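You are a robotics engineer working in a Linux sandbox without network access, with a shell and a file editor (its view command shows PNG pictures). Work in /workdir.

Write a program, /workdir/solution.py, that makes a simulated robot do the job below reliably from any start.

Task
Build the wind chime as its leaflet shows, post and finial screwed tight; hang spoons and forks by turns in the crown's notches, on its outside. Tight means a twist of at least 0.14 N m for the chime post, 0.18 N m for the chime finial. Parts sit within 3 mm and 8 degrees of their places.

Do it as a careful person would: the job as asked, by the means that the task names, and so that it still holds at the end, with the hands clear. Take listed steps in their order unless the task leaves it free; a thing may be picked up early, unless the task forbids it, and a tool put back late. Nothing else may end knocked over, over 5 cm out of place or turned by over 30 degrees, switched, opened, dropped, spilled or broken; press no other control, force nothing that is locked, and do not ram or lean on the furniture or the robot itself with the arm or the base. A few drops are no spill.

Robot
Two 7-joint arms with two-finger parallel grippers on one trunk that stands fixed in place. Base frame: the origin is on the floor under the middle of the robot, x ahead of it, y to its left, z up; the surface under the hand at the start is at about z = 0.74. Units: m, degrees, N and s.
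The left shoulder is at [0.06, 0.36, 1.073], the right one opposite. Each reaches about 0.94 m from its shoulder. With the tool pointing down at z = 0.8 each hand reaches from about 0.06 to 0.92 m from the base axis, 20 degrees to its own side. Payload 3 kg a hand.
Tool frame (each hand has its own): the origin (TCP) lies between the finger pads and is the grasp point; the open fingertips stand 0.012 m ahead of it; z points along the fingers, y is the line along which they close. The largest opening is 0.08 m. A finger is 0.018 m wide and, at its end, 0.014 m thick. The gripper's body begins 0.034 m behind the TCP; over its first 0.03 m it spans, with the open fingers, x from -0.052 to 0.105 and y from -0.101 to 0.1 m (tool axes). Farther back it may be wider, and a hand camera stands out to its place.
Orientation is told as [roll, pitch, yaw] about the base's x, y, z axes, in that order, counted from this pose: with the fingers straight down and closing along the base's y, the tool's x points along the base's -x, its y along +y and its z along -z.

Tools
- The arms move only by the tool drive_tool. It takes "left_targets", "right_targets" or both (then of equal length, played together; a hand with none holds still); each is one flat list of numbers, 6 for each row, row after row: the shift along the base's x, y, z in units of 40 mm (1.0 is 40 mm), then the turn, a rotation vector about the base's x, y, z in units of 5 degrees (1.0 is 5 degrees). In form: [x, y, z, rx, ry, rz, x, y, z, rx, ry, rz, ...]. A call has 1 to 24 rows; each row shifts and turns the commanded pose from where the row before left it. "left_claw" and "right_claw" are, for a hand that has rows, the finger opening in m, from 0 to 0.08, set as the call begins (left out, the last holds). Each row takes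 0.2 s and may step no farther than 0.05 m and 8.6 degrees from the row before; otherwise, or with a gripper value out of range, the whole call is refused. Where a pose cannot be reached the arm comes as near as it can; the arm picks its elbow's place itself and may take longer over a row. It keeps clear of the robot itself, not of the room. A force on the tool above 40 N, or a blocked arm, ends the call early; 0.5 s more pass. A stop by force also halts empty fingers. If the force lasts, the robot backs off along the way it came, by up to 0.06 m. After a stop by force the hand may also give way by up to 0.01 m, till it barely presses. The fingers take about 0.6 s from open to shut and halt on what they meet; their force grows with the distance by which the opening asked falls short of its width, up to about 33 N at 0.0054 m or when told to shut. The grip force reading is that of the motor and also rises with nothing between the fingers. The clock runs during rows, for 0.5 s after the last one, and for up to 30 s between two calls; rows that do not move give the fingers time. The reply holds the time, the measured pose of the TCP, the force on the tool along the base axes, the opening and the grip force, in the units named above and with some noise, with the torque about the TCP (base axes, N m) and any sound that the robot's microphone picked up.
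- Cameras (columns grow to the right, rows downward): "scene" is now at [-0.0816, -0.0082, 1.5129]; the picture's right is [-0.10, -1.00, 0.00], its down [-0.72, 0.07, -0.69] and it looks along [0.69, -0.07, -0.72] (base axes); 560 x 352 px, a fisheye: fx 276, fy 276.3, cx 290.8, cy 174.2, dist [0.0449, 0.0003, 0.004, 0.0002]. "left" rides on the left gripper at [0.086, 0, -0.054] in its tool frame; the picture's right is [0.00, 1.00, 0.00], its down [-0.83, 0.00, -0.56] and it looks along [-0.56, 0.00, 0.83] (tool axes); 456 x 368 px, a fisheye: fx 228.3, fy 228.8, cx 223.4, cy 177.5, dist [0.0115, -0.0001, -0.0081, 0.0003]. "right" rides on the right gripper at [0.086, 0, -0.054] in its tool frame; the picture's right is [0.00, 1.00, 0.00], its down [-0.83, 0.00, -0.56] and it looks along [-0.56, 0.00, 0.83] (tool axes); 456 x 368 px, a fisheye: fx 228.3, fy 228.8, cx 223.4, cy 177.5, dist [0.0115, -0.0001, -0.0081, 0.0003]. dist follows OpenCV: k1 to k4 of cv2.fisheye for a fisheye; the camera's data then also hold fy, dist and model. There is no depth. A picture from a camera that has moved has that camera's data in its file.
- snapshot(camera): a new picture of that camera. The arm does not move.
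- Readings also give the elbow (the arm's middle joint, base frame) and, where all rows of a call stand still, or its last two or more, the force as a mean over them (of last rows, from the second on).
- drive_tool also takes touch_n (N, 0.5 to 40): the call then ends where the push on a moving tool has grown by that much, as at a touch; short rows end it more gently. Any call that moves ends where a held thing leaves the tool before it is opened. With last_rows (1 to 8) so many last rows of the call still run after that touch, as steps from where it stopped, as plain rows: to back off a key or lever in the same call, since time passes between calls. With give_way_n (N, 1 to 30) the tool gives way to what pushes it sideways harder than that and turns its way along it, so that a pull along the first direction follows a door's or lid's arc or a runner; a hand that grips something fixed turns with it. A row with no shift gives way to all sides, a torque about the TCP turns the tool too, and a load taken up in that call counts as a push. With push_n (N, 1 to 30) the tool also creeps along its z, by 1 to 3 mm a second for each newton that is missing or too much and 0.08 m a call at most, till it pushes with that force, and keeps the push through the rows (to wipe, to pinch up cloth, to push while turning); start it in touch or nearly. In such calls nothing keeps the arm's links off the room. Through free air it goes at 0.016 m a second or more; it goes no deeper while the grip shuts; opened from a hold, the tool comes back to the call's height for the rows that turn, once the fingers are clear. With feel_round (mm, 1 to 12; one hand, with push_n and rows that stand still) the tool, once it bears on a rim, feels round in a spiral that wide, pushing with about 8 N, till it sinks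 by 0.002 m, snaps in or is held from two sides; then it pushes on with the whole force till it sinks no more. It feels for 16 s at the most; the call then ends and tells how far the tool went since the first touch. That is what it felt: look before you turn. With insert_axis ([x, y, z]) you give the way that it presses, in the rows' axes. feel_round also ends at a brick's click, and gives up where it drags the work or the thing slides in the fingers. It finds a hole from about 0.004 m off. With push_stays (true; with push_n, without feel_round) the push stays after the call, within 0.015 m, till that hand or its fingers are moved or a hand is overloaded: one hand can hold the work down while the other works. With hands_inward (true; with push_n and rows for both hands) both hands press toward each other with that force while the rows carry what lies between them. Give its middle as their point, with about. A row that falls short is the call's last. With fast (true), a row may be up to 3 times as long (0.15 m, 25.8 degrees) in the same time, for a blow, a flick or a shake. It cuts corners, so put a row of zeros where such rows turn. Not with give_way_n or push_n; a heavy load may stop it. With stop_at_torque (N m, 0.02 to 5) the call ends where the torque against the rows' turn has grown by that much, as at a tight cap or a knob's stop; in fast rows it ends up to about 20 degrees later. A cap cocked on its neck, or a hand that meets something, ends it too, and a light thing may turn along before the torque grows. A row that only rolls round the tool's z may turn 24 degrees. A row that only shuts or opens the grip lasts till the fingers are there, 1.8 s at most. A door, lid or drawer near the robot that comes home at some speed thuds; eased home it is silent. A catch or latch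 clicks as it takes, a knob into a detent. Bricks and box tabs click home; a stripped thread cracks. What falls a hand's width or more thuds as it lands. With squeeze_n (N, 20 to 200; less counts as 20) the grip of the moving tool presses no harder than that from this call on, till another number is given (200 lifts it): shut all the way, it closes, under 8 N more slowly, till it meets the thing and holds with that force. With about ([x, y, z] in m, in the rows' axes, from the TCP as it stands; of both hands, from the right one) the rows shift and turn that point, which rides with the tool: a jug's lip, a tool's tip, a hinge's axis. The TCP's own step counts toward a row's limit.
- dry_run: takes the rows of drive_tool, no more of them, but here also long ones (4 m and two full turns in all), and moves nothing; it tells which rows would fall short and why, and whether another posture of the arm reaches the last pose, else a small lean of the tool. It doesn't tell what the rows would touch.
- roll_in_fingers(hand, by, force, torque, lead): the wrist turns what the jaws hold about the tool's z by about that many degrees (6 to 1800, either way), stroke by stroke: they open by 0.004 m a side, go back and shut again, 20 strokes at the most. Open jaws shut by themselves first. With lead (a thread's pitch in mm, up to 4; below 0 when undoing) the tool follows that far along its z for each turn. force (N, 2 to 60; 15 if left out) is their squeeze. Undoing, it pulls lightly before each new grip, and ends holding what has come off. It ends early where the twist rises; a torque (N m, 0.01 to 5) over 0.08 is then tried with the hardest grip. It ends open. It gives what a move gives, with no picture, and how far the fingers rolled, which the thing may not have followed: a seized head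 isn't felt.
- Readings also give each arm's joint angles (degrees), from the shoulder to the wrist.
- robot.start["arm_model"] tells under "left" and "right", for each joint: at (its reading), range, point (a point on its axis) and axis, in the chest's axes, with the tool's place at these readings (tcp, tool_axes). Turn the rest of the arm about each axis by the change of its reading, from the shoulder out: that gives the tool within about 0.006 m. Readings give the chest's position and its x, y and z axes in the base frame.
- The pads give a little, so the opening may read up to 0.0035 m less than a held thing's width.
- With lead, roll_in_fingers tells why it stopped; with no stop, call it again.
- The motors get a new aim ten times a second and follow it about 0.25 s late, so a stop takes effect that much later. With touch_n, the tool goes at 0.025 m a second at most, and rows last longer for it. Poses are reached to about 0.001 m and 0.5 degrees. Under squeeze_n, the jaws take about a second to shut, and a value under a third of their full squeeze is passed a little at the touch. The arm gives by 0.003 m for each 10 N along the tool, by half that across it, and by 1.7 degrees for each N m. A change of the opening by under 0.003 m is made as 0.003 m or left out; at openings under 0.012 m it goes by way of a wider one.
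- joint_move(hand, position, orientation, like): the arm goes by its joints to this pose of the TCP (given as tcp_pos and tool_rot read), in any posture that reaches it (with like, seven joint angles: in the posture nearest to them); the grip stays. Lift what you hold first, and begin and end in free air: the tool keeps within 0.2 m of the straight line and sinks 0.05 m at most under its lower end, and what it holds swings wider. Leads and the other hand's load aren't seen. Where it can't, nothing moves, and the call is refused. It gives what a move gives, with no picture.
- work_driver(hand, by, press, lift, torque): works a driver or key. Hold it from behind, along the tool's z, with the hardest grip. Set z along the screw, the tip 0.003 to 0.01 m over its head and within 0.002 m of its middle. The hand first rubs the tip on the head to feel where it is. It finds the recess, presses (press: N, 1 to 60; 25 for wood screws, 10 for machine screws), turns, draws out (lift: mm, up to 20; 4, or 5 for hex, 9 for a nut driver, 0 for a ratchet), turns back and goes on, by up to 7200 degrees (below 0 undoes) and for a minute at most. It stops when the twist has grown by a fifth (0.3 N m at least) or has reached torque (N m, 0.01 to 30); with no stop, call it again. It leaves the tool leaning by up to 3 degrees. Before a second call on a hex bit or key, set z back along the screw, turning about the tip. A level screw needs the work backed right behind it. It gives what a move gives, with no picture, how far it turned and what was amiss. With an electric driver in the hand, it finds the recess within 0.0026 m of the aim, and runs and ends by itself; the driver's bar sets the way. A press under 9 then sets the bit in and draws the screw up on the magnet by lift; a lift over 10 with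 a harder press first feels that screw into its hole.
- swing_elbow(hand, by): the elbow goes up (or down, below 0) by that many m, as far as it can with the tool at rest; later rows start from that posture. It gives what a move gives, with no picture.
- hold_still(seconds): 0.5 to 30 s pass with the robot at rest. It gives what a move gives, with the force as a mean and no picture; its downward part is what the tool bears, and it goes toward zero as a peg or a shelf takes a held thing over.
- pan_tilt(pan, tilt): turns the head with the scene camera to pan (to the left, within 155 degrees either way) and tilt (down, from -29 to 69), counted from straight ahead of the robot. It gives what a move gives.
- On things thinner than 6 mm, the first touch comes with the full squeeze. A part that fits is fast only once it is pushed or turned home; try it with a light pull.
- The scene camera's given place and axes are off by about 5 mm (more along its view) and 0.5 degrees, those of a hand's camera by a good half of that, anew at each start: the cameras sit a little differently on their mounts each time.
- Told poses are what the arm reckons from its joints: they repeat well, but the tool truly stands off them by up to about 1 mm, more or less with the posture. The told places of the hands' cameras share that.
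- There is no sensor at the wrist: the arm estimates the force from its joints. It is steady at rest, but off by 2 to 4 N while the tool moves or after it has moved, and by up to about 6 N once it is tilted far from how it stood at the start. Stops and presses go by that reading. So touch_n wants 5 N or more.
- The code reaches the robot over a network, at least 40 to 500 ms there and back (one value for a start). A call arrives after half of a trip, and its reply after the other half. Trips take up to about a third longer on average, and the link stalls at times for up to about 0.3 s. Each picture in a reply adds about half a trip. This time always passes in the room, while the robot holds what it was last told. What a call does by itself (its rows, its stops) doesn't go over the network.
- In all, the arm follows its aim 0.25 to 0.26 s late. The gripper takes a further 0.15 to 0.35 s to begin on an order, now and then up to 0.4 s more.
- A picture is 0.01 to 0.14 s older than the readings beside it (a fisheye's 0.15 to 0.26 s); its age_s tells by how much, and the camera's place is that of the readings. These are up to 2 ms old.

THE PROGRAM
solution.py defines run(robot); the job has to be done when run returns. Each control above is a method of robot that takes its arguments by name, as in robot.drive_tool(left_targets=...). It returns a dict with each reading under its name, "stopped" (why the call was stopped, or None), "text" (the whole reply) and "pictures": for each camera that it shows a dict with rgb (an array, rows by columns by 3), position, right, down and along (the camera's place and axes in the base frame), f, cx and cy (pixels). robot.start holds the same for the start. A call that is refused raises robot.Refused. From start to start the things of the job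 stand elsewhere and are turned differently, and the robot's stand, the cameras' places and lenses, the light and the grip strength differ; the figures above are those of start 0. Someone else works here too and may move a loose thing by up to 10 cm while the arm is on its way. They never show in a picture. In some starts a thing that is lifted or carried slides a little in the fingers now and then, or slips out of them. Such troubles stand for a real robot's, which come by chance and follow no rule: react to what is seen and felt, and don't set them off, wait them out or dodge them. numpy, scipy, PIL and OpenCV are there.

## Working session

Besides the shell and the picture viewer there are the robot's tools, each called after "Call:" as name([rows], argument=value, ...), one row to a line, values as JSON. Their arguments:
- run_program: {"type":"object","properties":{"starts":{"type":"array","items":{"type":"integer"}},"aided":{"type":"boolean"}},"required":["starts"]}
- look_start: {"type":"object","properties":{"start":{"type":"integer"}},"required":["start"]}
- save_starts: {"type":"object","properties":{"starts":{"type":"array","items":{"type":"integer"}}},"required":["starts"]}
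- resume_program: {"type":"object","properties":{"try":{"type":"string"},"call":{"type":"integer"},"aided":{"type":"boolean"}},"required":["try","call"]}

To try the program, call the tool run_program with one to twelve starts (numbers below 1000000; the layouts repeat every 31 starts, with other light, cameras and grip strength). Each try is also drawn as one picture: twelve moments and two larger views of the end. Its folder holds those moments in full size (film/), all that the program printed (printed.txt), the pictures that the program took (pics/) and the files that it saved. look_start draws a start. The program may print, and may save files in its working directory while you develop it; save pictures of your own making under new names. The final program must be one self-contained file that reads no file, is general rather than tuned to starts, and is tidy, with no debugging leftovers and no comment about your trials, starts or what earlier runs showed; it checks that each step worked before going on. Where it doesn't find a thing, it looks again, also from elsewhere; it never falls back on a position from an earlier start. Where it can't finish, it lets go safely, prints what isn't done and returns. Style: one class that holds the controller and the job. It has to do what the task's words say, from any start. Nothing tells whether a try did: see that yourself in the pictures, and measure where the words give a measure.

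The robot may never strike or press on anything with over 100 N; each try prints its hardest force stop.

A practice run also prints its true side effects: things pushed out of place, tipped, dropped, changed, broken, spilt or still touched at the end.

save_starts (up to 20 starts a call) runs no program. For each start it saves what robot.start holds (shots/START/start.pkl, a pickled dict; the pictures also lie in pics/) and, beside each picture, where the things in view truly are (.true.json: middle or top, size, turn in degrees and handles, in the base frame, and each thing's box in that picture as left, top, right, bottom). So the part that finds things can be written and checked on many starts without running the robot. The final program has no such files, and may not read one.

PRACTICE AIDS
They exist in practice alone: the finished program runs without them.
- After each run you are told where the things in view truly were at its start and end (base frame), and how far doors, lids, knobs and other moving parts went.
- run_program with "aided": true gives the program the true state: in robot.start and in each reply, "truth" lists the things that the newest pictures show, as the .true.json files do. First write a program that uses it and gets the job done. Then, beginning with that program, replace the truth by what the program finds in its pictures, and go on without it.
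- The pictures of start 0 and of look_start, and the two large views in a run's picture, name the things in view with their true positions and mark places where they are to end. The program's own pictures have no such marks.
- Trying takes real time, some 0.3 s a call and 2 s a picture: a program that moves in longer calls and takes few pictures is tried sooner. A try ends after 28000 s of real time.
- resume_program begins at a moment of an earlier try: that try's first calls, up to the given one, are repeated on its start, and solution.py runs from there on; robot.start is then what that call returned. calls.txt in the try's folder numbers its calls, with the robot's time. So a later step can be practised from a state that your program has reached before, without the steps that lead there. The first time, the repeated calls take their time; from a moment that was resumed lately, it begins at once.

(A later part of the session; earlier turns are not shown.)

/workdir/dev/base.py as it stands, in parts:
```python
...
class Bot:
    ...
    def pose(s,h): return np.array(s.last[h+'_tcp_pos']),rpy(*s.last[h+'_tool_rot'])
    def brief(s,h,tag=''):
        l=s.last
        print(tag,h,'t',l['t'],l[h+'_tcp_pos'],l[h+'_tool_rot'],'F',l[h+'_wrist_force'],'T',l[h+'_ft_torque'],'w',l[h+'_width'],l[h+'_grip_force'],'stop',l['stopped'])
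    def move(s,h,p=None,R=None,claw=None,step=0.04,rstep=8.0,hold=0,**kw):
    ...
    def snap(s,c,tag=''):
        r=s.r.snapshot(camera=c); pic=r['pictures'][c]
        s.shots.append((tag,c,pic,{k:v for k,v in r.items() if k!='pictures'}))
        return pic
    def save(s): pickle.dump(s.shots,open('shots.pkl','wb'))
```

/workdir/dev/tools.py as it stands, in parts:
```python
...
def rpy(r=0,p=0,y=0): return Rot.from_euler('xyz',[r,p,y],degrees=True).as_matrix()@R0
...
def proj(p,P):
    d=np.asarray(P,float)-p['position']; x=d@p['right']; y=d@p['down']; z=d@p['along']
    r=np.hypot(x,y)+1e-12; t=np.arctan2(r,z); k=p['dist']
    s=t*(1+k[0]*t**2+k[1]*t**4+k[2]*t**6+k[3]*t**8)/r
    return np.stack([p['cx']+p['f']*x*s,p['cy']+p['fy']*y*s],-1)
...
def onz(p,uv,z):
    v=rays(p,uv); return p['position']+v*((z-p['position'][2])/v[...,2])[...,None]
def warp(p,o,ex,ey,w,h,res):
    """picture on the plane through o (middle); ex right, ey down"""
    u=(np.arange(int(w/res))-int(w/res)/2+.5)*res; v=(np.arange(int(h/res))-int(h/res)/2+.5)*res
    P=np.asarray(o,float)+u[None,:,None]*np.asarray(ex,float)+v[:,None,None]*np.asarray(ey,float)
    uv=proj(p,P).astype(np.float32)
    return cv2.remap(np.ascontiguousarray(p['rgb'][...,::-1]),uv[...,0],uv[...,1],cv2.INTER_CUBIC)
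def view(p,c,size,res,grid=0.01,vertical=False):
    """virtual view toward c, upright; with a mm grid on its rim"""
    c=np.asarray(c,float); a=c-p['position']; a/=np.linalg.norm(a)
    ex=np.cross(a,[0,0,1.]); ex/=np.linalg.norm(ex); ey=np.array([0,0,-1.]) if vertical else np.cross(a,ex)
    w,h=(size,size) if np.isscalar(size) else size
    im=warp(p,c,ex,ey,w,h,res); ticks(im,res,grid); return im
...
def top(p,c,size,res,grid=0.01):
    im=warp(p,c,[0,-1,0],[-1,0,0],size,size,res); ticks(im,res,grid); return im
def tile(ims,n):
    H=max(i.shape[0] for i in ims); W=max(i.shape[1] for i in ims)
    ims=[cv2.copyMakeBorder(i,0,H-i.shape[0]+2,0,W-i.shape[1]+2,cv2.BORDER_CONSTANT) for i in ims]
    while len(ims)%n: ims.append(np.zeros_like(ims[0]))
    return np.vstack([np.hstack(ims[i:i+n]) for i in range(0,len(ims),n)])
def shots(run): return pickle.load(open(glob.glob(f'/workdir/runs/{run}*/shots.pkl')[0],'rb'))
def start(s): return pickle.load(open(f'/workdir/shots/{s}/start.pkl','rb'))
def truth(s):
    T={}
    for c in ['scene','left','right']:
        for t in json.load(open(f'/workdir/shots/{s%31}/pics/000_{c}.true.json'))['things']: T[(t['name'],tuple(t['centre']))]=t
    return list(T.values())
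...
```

```bash
cd /workdir; cat > dev/e2.py <<'EOF'
def run(robot):
    b=Bot(robot)
    b.move('left',[0.45,0.4,1.1])
    b.move('right',[0.75,-0.15,1.05],rpy(0,-55,10)); b.brief('right')
    for x,y,z in[(0.96,-0.27,1.03),(0.95,-0.15,1.03),(0.92,-0.03,1.03),(0.92,-0.03,0.93),(0.95,-0.15,0.93)]:
        b.move('right',[x,y,z],rpy(0,-55,10),hold=1); b.brief('right'); b.cmd['right']=b.pose('right'); b.snap('right','leaf')
    b.move('right',[0.92,-0.12,0.87],rpy(0,-35,10),hold=1); b.brief('right'); b.cmd['right']=b.pose('right'); b.snap('right','leaf')
    b.move('right',[0.85,-0.12,1.0],rpy(0,-20,0))
    b.move('right',[0.72,-0.135,0.95],rpy(0,0,0))
    b.move('right',[0.72,-0.135,0.80],rpy(0,0,0),hold=1); b.snap('right','foot')
    b.move('right',[0.69,-0.135,0.80],rpy(0,-15,0),hold=1); b.snap('right','foot')
    b.move('right',[0.69,-0.135,1.0],rpy(0,0,0))
    # rack
    for p,R in[((0.705,-0.349,0.93),rpy(0,0,0)),((0.66,-0.349,0.90),rpy(0,-30,0)),((0.66,-0.349,1.0),rpy(0,0,0)),((0.705,-0.27,0.95),rpy(0,0,-85)),((0.705,-0.27,0.93),rpy(0,-20,-85)),((0.79,-0.29,0.93),rpy(0,-20,-85)),((0.6,-0.4,1.1),rpy())]:
        b.move('right',p,R,hold=1); b.brief('right'); b.cmd['right']=b.pose('right'); b.snap('right','rack')
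    for tag,p,R in[('all',(0.6,0.15,0.95),rpy()),('finial',(0.575,0.075,0.80),rpy()),('dome',(0.67,0.065,0.80),rpy()),('dome',(0.64,0.065,0.81),rpy(0,-25,0)),('crown',(0.78,0.08,0.80),rpy(0,0,-20)),('crown',(0.76,0.08,0.82),rpy(0,-25,-20)),
        ('x',(0.64,0.12,0.83),rpy()),('disc',(0.64,0.195,0.80),rpy()),('disc',(0.62,0.195,0.81),rpy(0,-25,0)),('bead',(0.646,0.282,0.79),rpy()),('tube',(0.72,0.215,0.84),rpy(0,-30,0)),('post',(0.75,0.215,0.90),rpy(0,-45,0)),('post',(0.78,0.215,0.99),rpy(0,-50,0)),('x',(0.55,0.3,1.05),rpy())]:
        b.move('left',p,R,hold=1); b.brief('left',tag); b.cmd['left']=b.pose('left'); b.snap('left',tag)
    b.save()
EOF
cat dev/base.py dev/e2.py > solution.py; cd dev; python3 -c "
from tools import *
print(onz(start(0)['pictures']['scene'],(760/3,590/3),0.755))"
```

```text
[0.54601952 0.06332494 0.755     ]
```

Call:
run_program(starts=[0])

```text
start 0: the program ran to its end; ended at 63 s after 63 calls; force stops 0; side effects: none; picture: runs/005_start0/film.png
truly, at the start (base frame, m): chime foot middle [0.718, -0.135, 0.757], turned 70.0 degrees; clapper disc middle [0.64, 0.195, 0.756], turned -90.0 degrees; copper tube middle [0.775, 0.215, 0.783], turned -90.0 degrees; chime bead middle [0.646, 0.282, 0.75], turned -10.0 degrees; copper crown middle [0.8, 0.09, 0.757], turned -90.0 degrees; chime bead middle [0.667, 0.327, 0.75], turned 177.0 degrees; chime dome middle [0.67, 0.065, 0.761], turned -90.0 degrees; chime spoon middle [0.702, -0.295, 0.831], turned -85.0 degrees; chime fork middle [0.784, -0.316, 0.831], turned -85.0 degrees; chime spoon middle [0.707, -0.349, 0.831], turned -85.0 degrees; chime fork middle [0.789, -0.37, 0.831], turned -85.0 degrees; chime spoon middle [0.711, -0.403, 0.831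], turned -85.0 degrees; chime fork middle [0.794, -0.424, 0.831], turned -85.0 degrees; chime spoon middle [0.716, -0.457, 0.831], turned -85.0 degrees; chime fork middle [0.798, -0.478, 0.831], turned -85.0 degrees; chime post middle [0.845, 0.215, 0.864], turned -90.0 degrees
truly, at the end (base frame, m): chime foot middle [0.718, -0.135, 0.757], turned 70.0 degrees; clapper disc middle [0.64, 0.195, 0.756], turned -90.0 degrees; copper tube middle [0.775, 0.215, 0.783], turned -90.0 degrees; chime bead middle [0.646, 0.282, 0.75], turned -10.0 degrees; copper crown middle [0.8, 0.09, 0.757], turned -90.0 degrees; chime bead middle [0.667, 0.327, 0.75], turned 177.0 degrees; chime dome middle [0.67, 0.065, 0.761], turned -90.0 degrees; chime spoon middle [0.702, -0.295, 0.831], turned -85.0 degrees; chime fork middle [0.784, -0.316, 0.831], turned -85.0 degrees; chime spoon middle [0.707, -0.349, 0.831], turned -85.0 degrees; chime fork middle [0.789, -0.37, 0.831], turned -85.0 degrees; chime spoon middle [0.711, -0.403, 0.831], turned -85.0 degrees; chime fork middle [0.794, -0.424, 0.831], turned -85.0 degrees; chime spoon middle [0.716, -0.457, 0.831], turned -85.0 degrees; chime fork middle [0.798, -0.478, 0.831], turned -85.0 degrees; chime post middle [0.845, 0.215, 0.864], turned -90.0 degrees
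, -3.4, 0.6] T [0.26, 0.08, -0.2] w 0.08 0.0 stop None
 right t 26.6 [0.6602, -0.3491, 0.9002] [0.3, -30.0, -0.3] F [0.0, -1.5, -0.6] T [-0.11, 0.3, -0.01] w 0.08 0.1 stop None
 right t 28.4 [0.6601, -0.3493, 1.0007] [0.2, -0.3, 0.1] F [-1.6, -0.9, 0.0] T [-0.02, 0.0, -0.16] w 0.08 0.2 stop None
 right t 31.5 [0.7048, -0.2692, 0.9495] [-0.1, 0.2, -85.2] F [0.9, -3.7, -0.2] T [0.16, 0.3, -0.06] w 0.08 0.1 stop None
 right t 32.9 [0.7057, -0.2707, 0.9303] [-0.3, -19.9, -85.0] F [-1.1, -1.7, 0.7] T [0.11, 0.2, -0.18] w 0.08 0.0 stop None
 right t 34.5 [0.7902, -0.2903, 0.9299] [0.1, -19.9, -85.1] F [-0.7, -1.0, -0.3] T [0.14, 0.12, -0.05] w 0.08 0.0 stop None
 right t 37.5 [0.5991, -0.3998, 1.1004] [0.2, -0.3, 0.1] F [1.1, -2.7, -1.2] T [0.29, 0.25, 0.04] w 0.08 0.1 stop None
all left t 40.9 [0.6003, 0.15, 0.9501] [0.0, 0.0, -0.1] F [-1.1, 0.5, 1.9] T [0.07, -0.08, -0.09] w 0.08 0.1 stop None
finial left t 42.8 [0.5751, 0.075, 0.7997] [0.1, 0.1, -0.1] F [-1.9, 0.6, -1.8] T [0.01, -0.19, 0.01] w 0.08 0.1 stop None
dome left t 44.2 [0.6695, 0.065, 0.8001] [0.1, 0.2, -0.1] F [-1.1, 0.9, -0.1] T [0.06, -0.06, -0.18] w 0.08 0.1 stop None
dome left t 45.9 [0.6398, 0.0645, 0.8104] [-0.4, -25.4, 0.5] F [-2.0, -0.9, 1.0] T [0.24, -0.09, -0.08] w 0.08 0.0 stop None
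crown left t 47.9 [0.7801, 0.0808, 0.7998] [0.1, -0.1, -20.2] F [-2.0, -0.4, -0.6] T [0.08, -0.26, -0.13] w 0.08 0.1 stop None
crown left t 49.5 [0.7599, 0.0792, 0.8198] [0.2, -24.9, -20.2] F [-1.2, -0.5, 0.8] T [0.19, -0.1, -0.06] w 0.08 0.1 stop None
x left t 51.2 [0.6394, 0.12, 0.8302] [-0.5, -0.1, 0.4] F [-1.3, -1.1, -0.7] T [0.2, -0.11, -0.05] w 0.08 0.0 stop None
disc left t 52.7 [0.6404, 0.1954, 0.7998] [0.4, 0.4, -0.1] F [-1.8, 0.0, 1.3] T [0.19, -0.2, 0.04] w 0.08 0.0 stop None
disc left t 54.3 [0.6199, 0.1952, 0.8097] [-0.1, -25.0, 0.1] F [-1.9, 0.1, 1.6] T [0.18, -0.02, -0.05] w 0.08 0.1 stop None
bead left t 56.1 [0.6464, 0.2812, 0.7901] [0.1, -0.2, -0.1] F [-1.8, 0.1, -0.2] T [0.05, -0.18, -0.03] w 0.08 0.0 stop None
tube left t 57.9 [0.7197, 0.215, 0.8408] [-0.2, -30.2, 0.0] F [-0.4, 0.0, 0.3] T [0.23, 0.06, -0.15] w 0.08 0.0 stop None
post left t 59.2 [0.7498, 0.2154, 0.9] [0.0, -44.7, -0.1] F [-2.6, -1.1, 1.4] T [0.17, -0.07, 0.01] w 0.08 0.0 stop None
post left t 60.6 [0.7799, 0.2148, 0.9893] [0.0, -50.0, 0.2] F [-1.6, 0.2, -0.1] T [0.08, -0.09, -0.02] w 0.08 0.0 stop None
x left t 63.0 [0.5504, 0.3006, 1.051] [-0.1, -0.3, -0.2] F [-0.8, -0.1, -0.9] T [0.09, 0.0, -0.04] w 0.08 0.1 stop None
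```

```bash
cd /workdir/dev; head -9 ../runs/005_start0/printed.txt | cut -c1-70; python3 - <<'EOF'
from tools import *
S=shots('005')
A,B,C,D=map(np.array,([0.984,-0.37,0.744],[0.951,0.05,0.741],[1.139,-0.361,1.005],[1.099,0.06,1.007]))
o=(A+B+C+D)/4; ex=(A+C-B-D); ex/=np.linalg.norm(ex); ey=A+B-C-D; ey-=ex*(ex@ey); ey/=np.linalg.norm(ey)
ims=[warp(s[2],o,ex,ey,0.44,0.32,0.00025) for s in S[:6]]
# best per pixel
res=.00025
u=(np.arange(1760)-880+.5)*res; v=(np.arange(1280)-640+.5)*res
P=o+u[None,:,None]*ex+v[:,None,None]*ey
sc=[]
for s in S[:6]:
    p=s[2]; uv=proj(p,P); d=np.linalg.norm(P-p['position'],axis=-1); n=np.cross(ex,ey)
    c=np.abs((P-p['position'])@n)/d
    q=c/d
    bad=(uv[...,0]<30)|(uv[...,0]>426)|(uv[...,1]<3)|(uv[...,1]>320)|((uv[...,1]>228)&(np.abs(uv[...,0]-223)>70))
    q[bad]=0; sc.append(q)
k=np.argmax(sc,0); im=np.zeros_like(ims[0])
for i in range(6): im[k==i]=ims[i][:1280,:1760][k==i]
cv2.imwrite('../tmp/a.png',im)
EOF
```

```text
 right t 4.7 [0.7488, -0.1491, 1.0498] [0.3, -54.9, 9.8] F [-1.6, -1.8
 right t 7.0 [0.9595, -0.2697, 1.03] [0.2, -55.0, 9.8] F [-0.9, -0.7, 
 right t 8.8 [0.9499, -0.1505, 1.0297] [0.2, -55.0, 9.7] F [-0.7, -3.2
 right t 10.7 [0.9202, -0.0297, 1.0306] [-0.5, -54.9, 10.3] F [-1.4, -
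 right t 12.1 [0.9192, -0.03, 0.9299] [-0.1, -55.2, 10.5] F [-0.2, -0.
 right t 13.9 [0.9503, -0.15, 0.9302] [0.2, -54.7, 9.8] F [-1.1, -1.2,
 right t 15.4 [0.9201, -0.1198, 0.8695] [0.3, -35.1, 9.8] F [-1.0, -2.
 right t 25.0 [0.7052, -0.3494, 0.9295] [-0.3, 0.0, 0.3] F [-0.4, -3.4
 right t 26.6 [0.6602, -0.3491, 0.9002] [0.3, -30.0, -0.3] F [0.0, -1.
```

View /workdir/tmp/a.png

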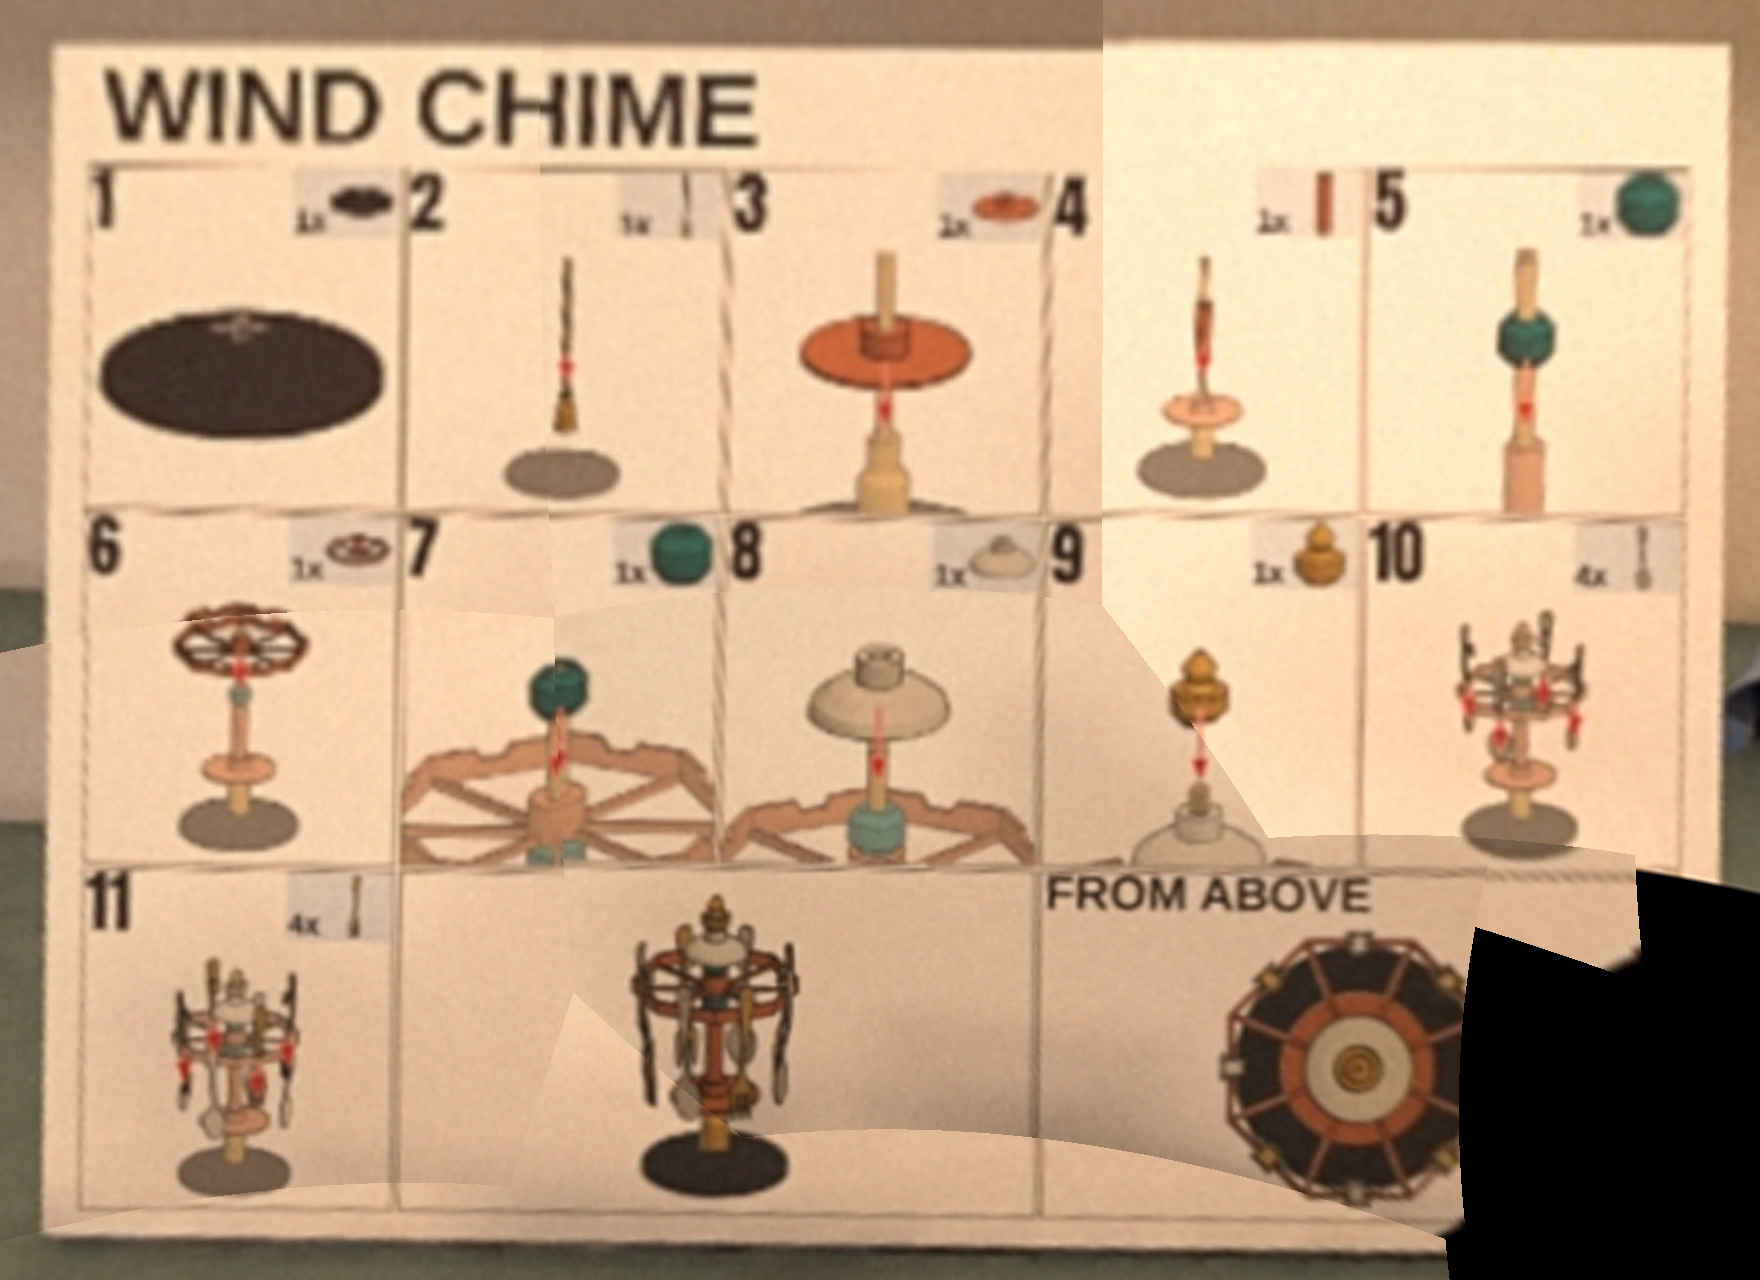

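```bash
cd /workdir/dev
python3 - <<'EOF'
from tools import *
S=shots('005')
for i,s in enumerate(S): print(i,s[0],end='; ')
ims=[cv2.resize(S[i][2]['rgb'][::-1,::-1,::-1],None,fx=1.9,fy=1.9,interpolation=cv2.INTER_CUBIC) for i in (8,9,12,13)]
cv2.imwrite('../tmp/a.png',tile(ims,2))
EOF
```

```text
0 leaf; 1 leaf; 2 leaf; 3 leaf; 4 leaf; 5 leaf; 6 foot; 7 foot; 8 rack; 9 rack; 10 rack; 11 rack; 12 rack; 13 rack; 14 rack; 15 all; 16 finial; 17 dome; 18 dome; 19 crown; 20 crown; 21 x; 22 disc; 23 disc; 24 bead; 25 tube; 26 post; 27 post; 28 x; 
```

View /workdir/tmp/a.png

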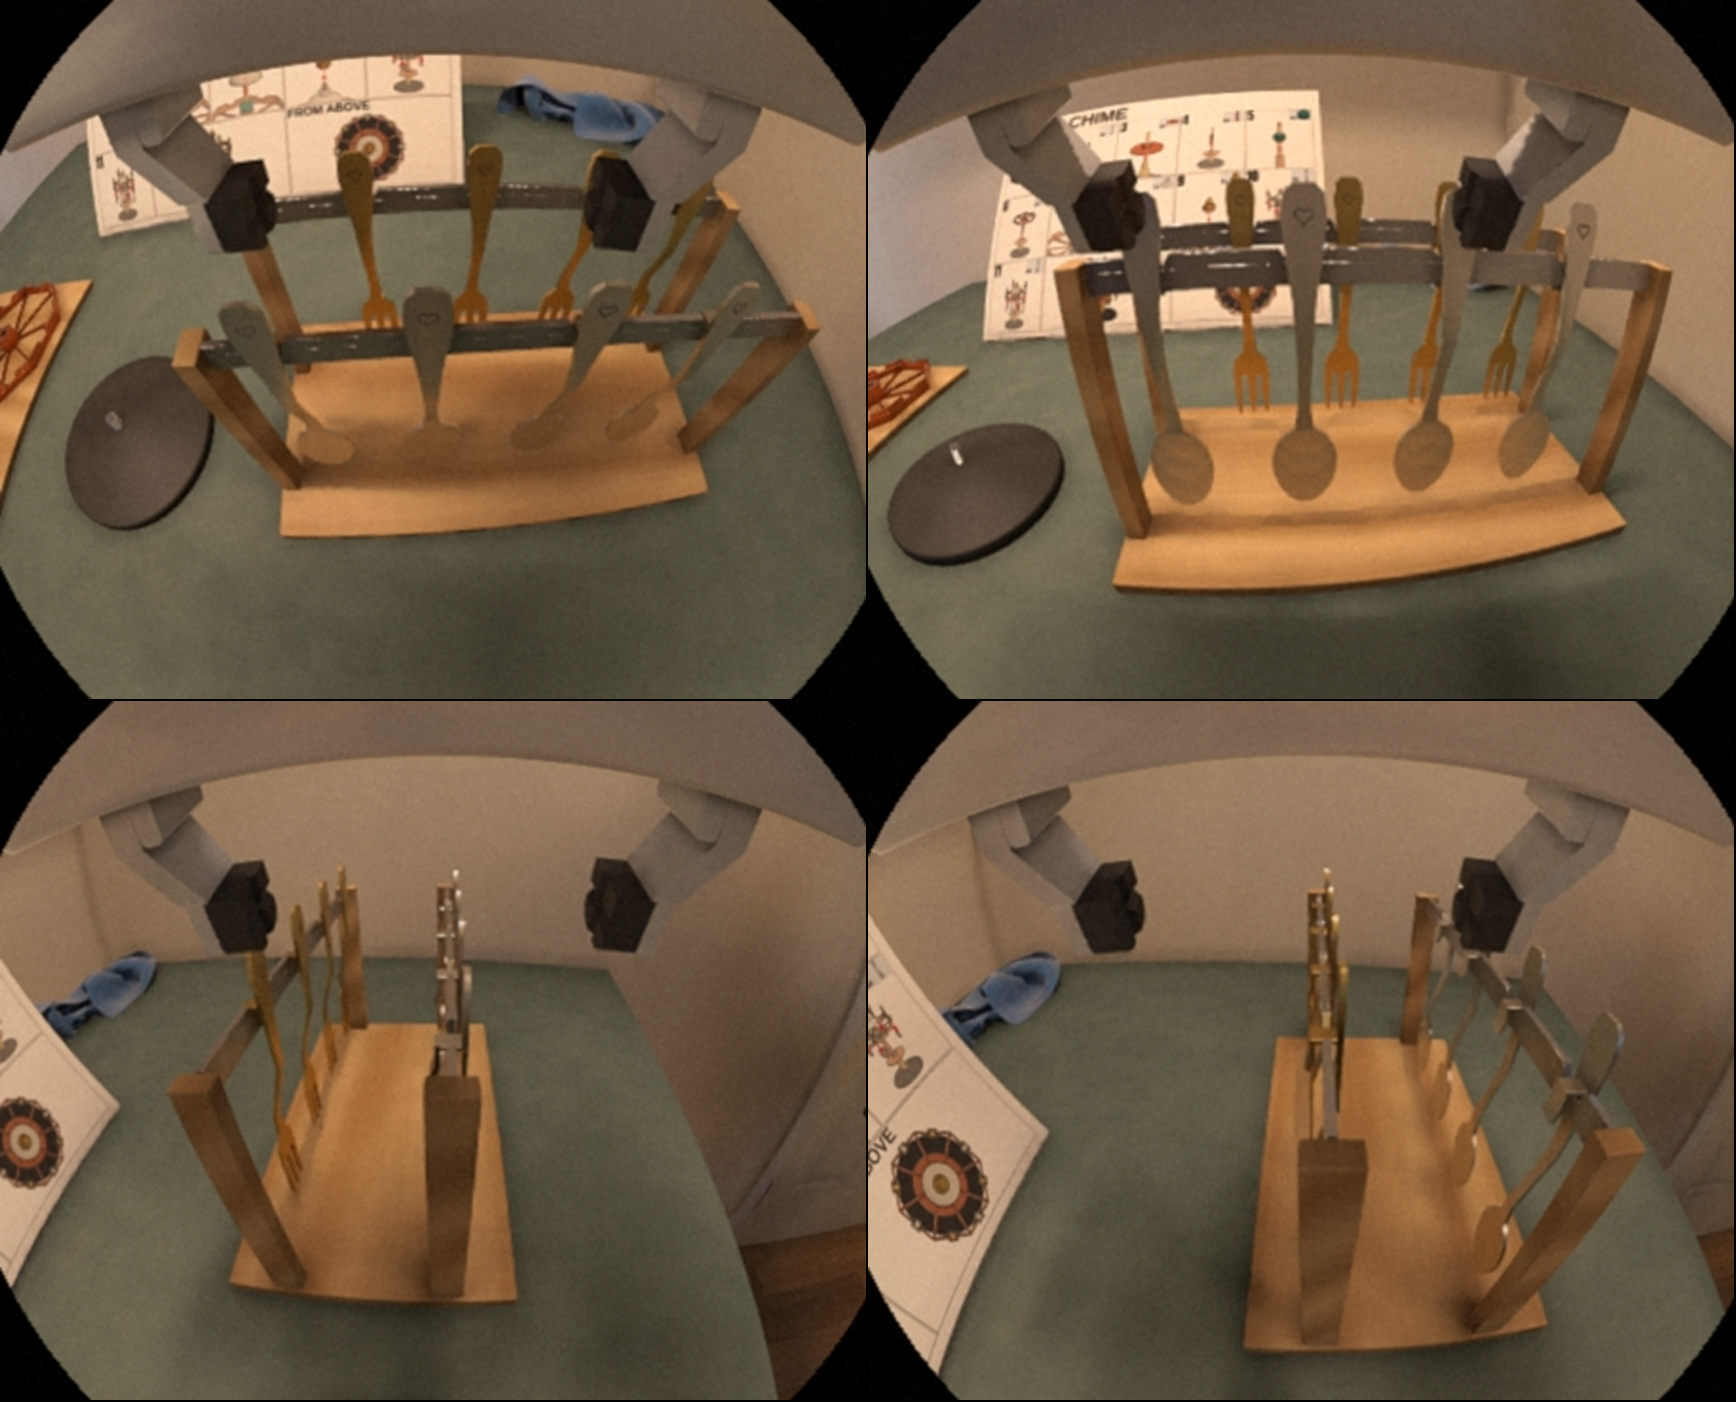

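```bash
cd /workdir/dev; python3 - <<'EOF'
from tools import *
S=shots('005'); P=[s[2] for s in S]
r=0.00016
ims=[view(P[7],[0.718,-0.135,0.76],0.07,r,vertical=True),view(P[16],[0.546,0.063,0.757],0.07,r,vertical=True),view(P[18],[0.67,0.065,0.761],0.07,r,vertical=True),view(P[23],[0.64,0.195,0.756],0.07,r,vertical=True),
view(P[24],[0.646,0.282,0.75],0.07,r,vertical=True),view(P[25],[0.775,0.215,0.79],0.07,r,vertical=True),view(P[20],[0.8,0.09,0.757],0.07,r,vertical=True),view(P[27],[0.845,0.215,0.96],0.07,r,vertical=True),
view(P[20],[0.845,0.215,0.78],0.07,r,vertical=True),view(P[13],[0.705,-0.295,0.875],0.07,r,vertical=True),view(P[12],[0.705,-0.295,0.875],0.07,r,vertical=True),view(P[9],[0.705,-0.349,0.875],0.07,r,vertical=True)]
cv2.imwrite('../tmp/a.png',tile(ims,4))
ims=[top(P[19],[0.8,0.09,0.76],0.16,0.0002),top(P[20],[0.8,0.09,0.76],0.16,0.0002)]
cv2.imwrite('../tmp/b.png',tile(ims,2))
EOF
```

```text
(no output)
```

View /workdir/tmp/a.png

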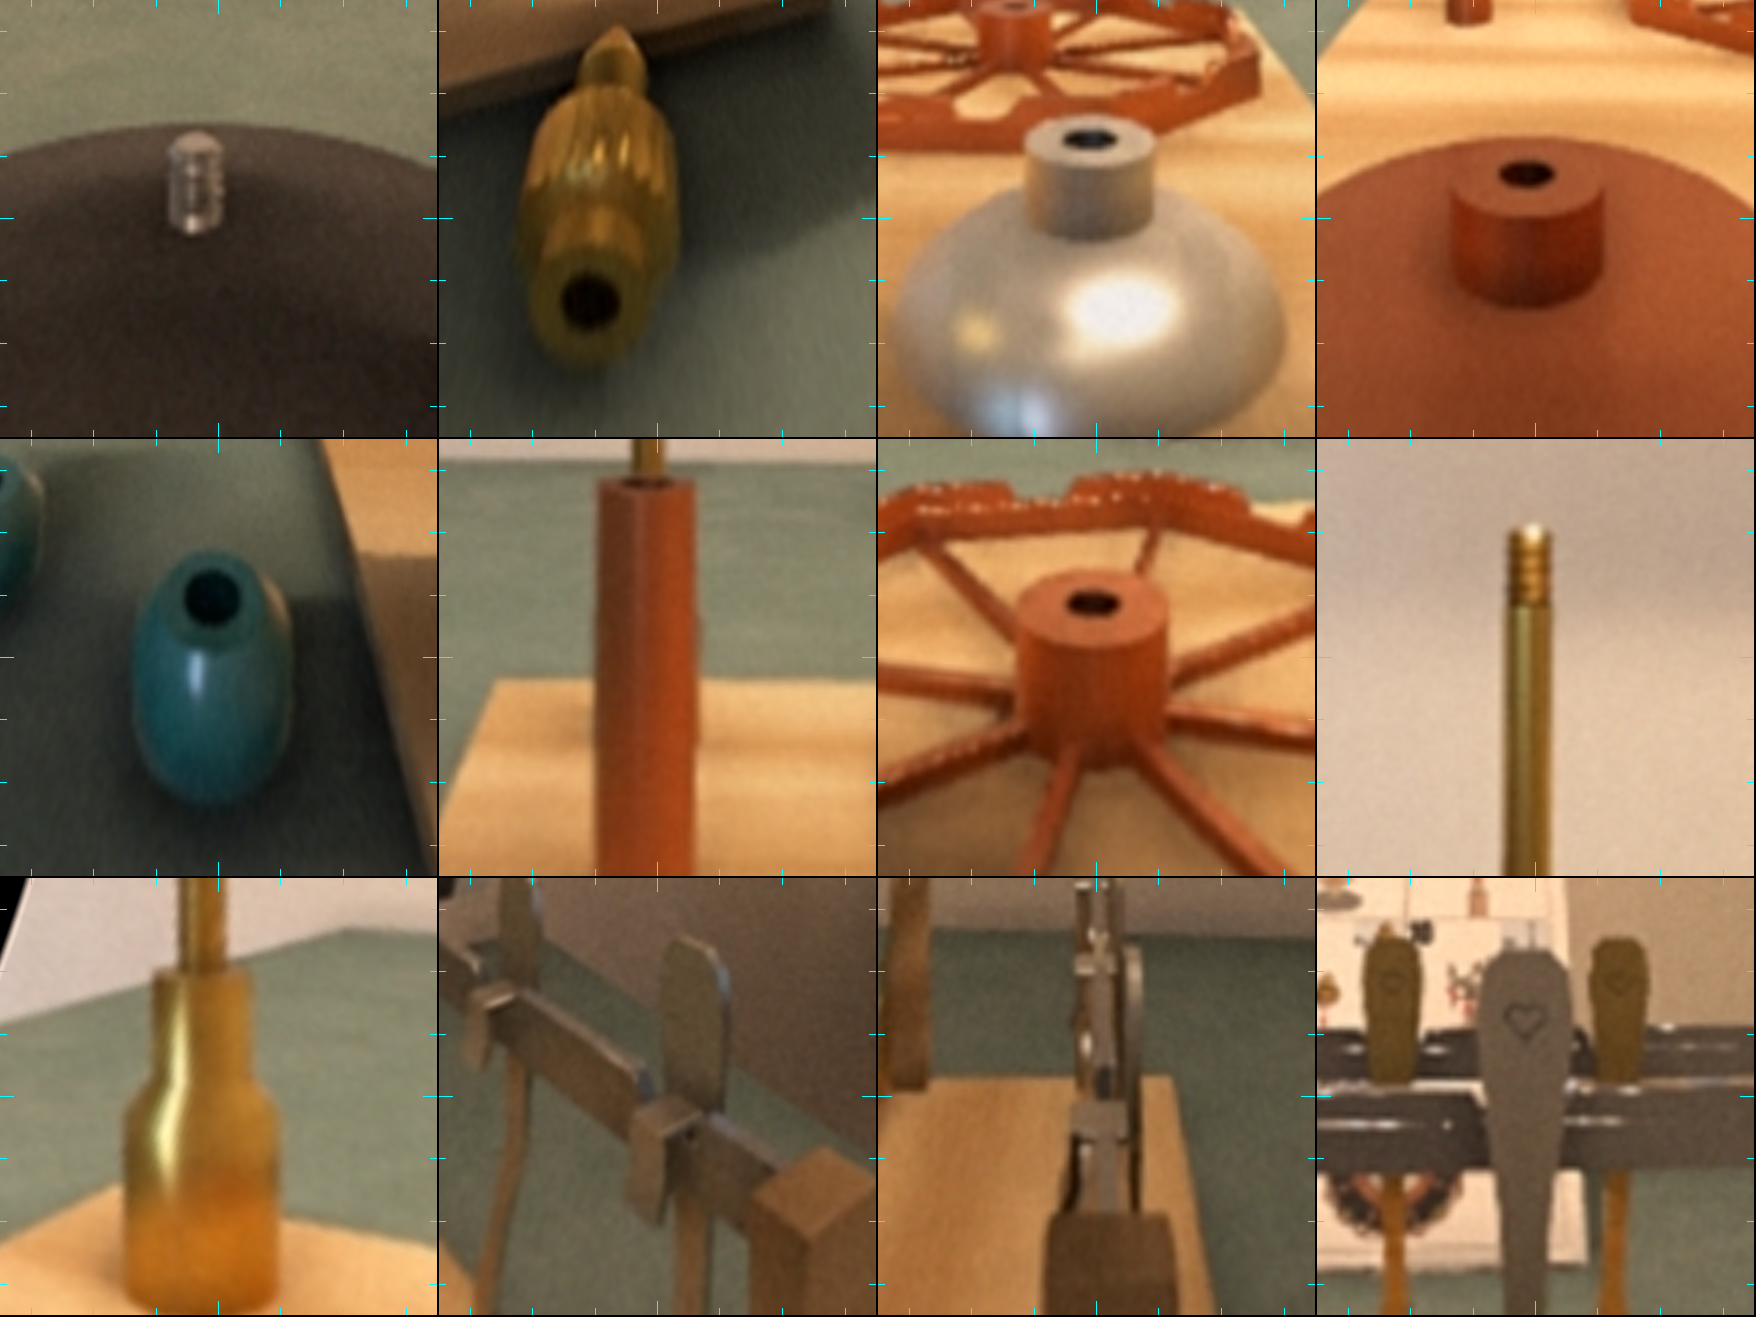

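View /workdir/tmp/b.png

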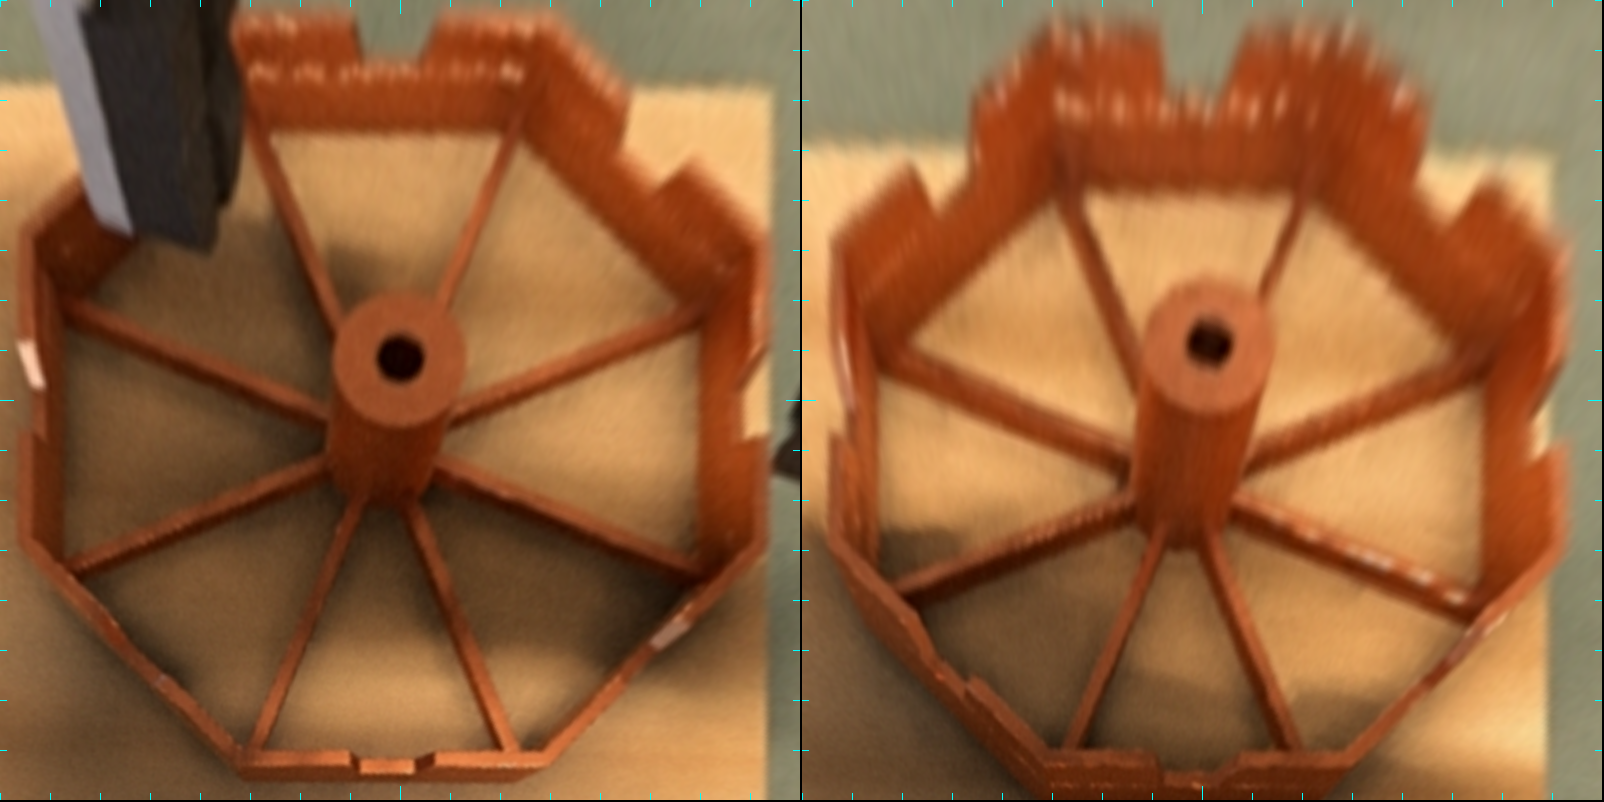

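```bash
cd /workdir/dev; python3 - <<'EOF'
from tools import *
ims=[]
for s in range(31):
    d=start(s); T=truth(s)
    print(s,[(t['name'],t['tilt']) for t in T if t['tilt']],end='; ')
    p=d['pictures']['left']
    c=[t for t in T if t['name']=='copper crown'][0]['centre']
    im=warp(p,[c[0]-0.16,c[1]+0.05,0.755],[0,-1,0],[-1,0,0],0.52,0.30,0.0012)
    cv2.putText(im,str(s),(3,20),0,0.7,(255,255,255),2); ims.append(im)
cv2.imwrite('../tmp/a.png',tile(ims[:20],4))
cv2.imwrite('../tmp/b.png',tile(ims[20:],4))
EOF
```

```text
0 []; 1 []; 2 []; 3 []; 4 [('clapper disc', 9)]; 5 []; 6 []; 7 []; 8 [('chime bead', 180)]; 9 []; 10 []; 11 [('clapper disc', 10)]; 12 [('clapper disc', 7)]; 13 [('clapper disc', 7)]; 14 []; 15 []; 16 []; 17 []; 18 [('chime bead', 180)]; 19 []; 20 [('clapper disc', 9)]; 21 []; 22 []; 23 []; 24 []; 25 [('clapper disc', 6)]; 26 [('clapper disc', 9)]; 27 []; 28 []; 29 []; 30 []; 
```

View /workdir/tmp/a.png

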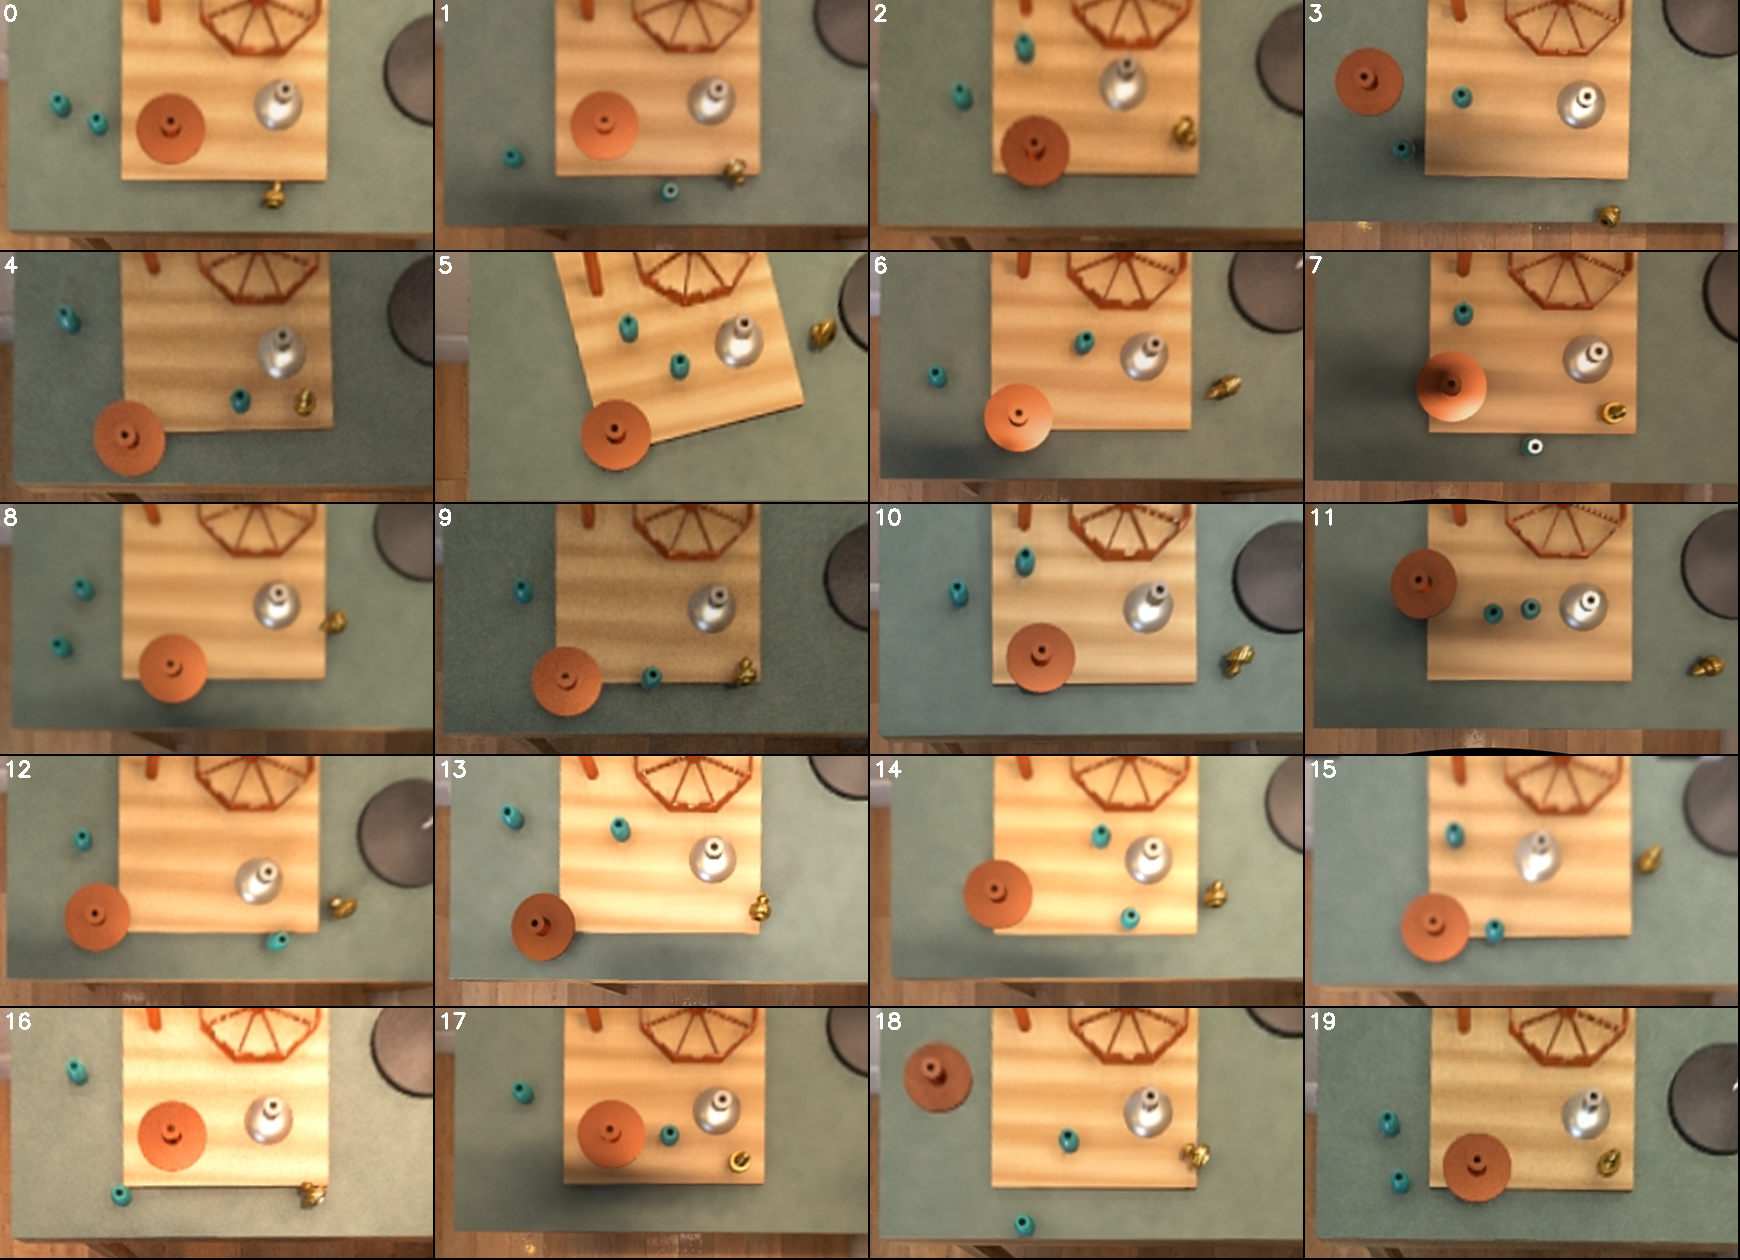

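```bash
cd /workdir
cat > dev/e3.py <<'EOF'
def run(robot):
    b=Bot(robot)
    def go(h,p=None,R=None,tag='',**k):
        r=b.move(h,p,R,**k); b.brief(h,tag); return r
    # hand from the side
    go('left',[0.55,0.12,1.0],rpy())
    go('right',[0.55,-0.12,1.02],rpy(0,-55,90),hold=1); b.snap('right','hand')
    go('left',[0.55,0.05,1.0],rpy(0,0,0),claw=0.02,hold=3); b.snap('right','hand'); b.snap('left','fing')
    go('left',[0.55,0.05,1.0],rpy(0,0,-90),hold=1); b.snap('right','hand')
    go('left',[0.55,0.3,1.05],rpy(0,0,0),claw=0.08)
    go('right',[0.718,-0.135,0.85],rpy(),claw=0.03)
    go('right',[0.718,-0.135,0.7755],rpy(),hold=2)
    go('right',claw=0.0,hold=4,tag='grip')
    print(robot.hold_still(seconds=1)['right_wrist_force'])
    go('right',[0.718,-0.135,0.79],step=0.004,hold=3,tag='lift'); b.snap('right','foot')
    r=robot.hold_still(seconds=1); print(r['right_wrist_force'],r['truth'][0])
    r=go('right',[0.64,-0.1,0.79],step=0.01,hold=3,tag='carry'); b.snap('right','foot')
    r=go('right',[0.64,-0.1,0.7755],step=0.004,hold=3,tag='down')
    r=go('right',claw=0.03,hold=4); print(r['truth'][0]); b.snap('right','foot')
    go('right',[0.64,-0.1,0.85]); go('right',[0.5,-0.3,1.05])
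    # post
    go('left',[0.80,0.215,1.02],rpy(0,-20,0),claw=0.04)
    go('left',[0.845,0.215,0.963],rpy(0,-20,0),hold=2,step=0.02); b.snap('left','post')
    go('left',claw=0.0,hold=4,tag='grip'); b.snap('left','post')
    go('left',[0.845,0.215,1.0],step=0.01,hold=3,tag='lift'); b.snap('left','post')
    b.save()
EOF
cat dev/base.py dev/e3.py > solution.py
```

```text
(no output)
```

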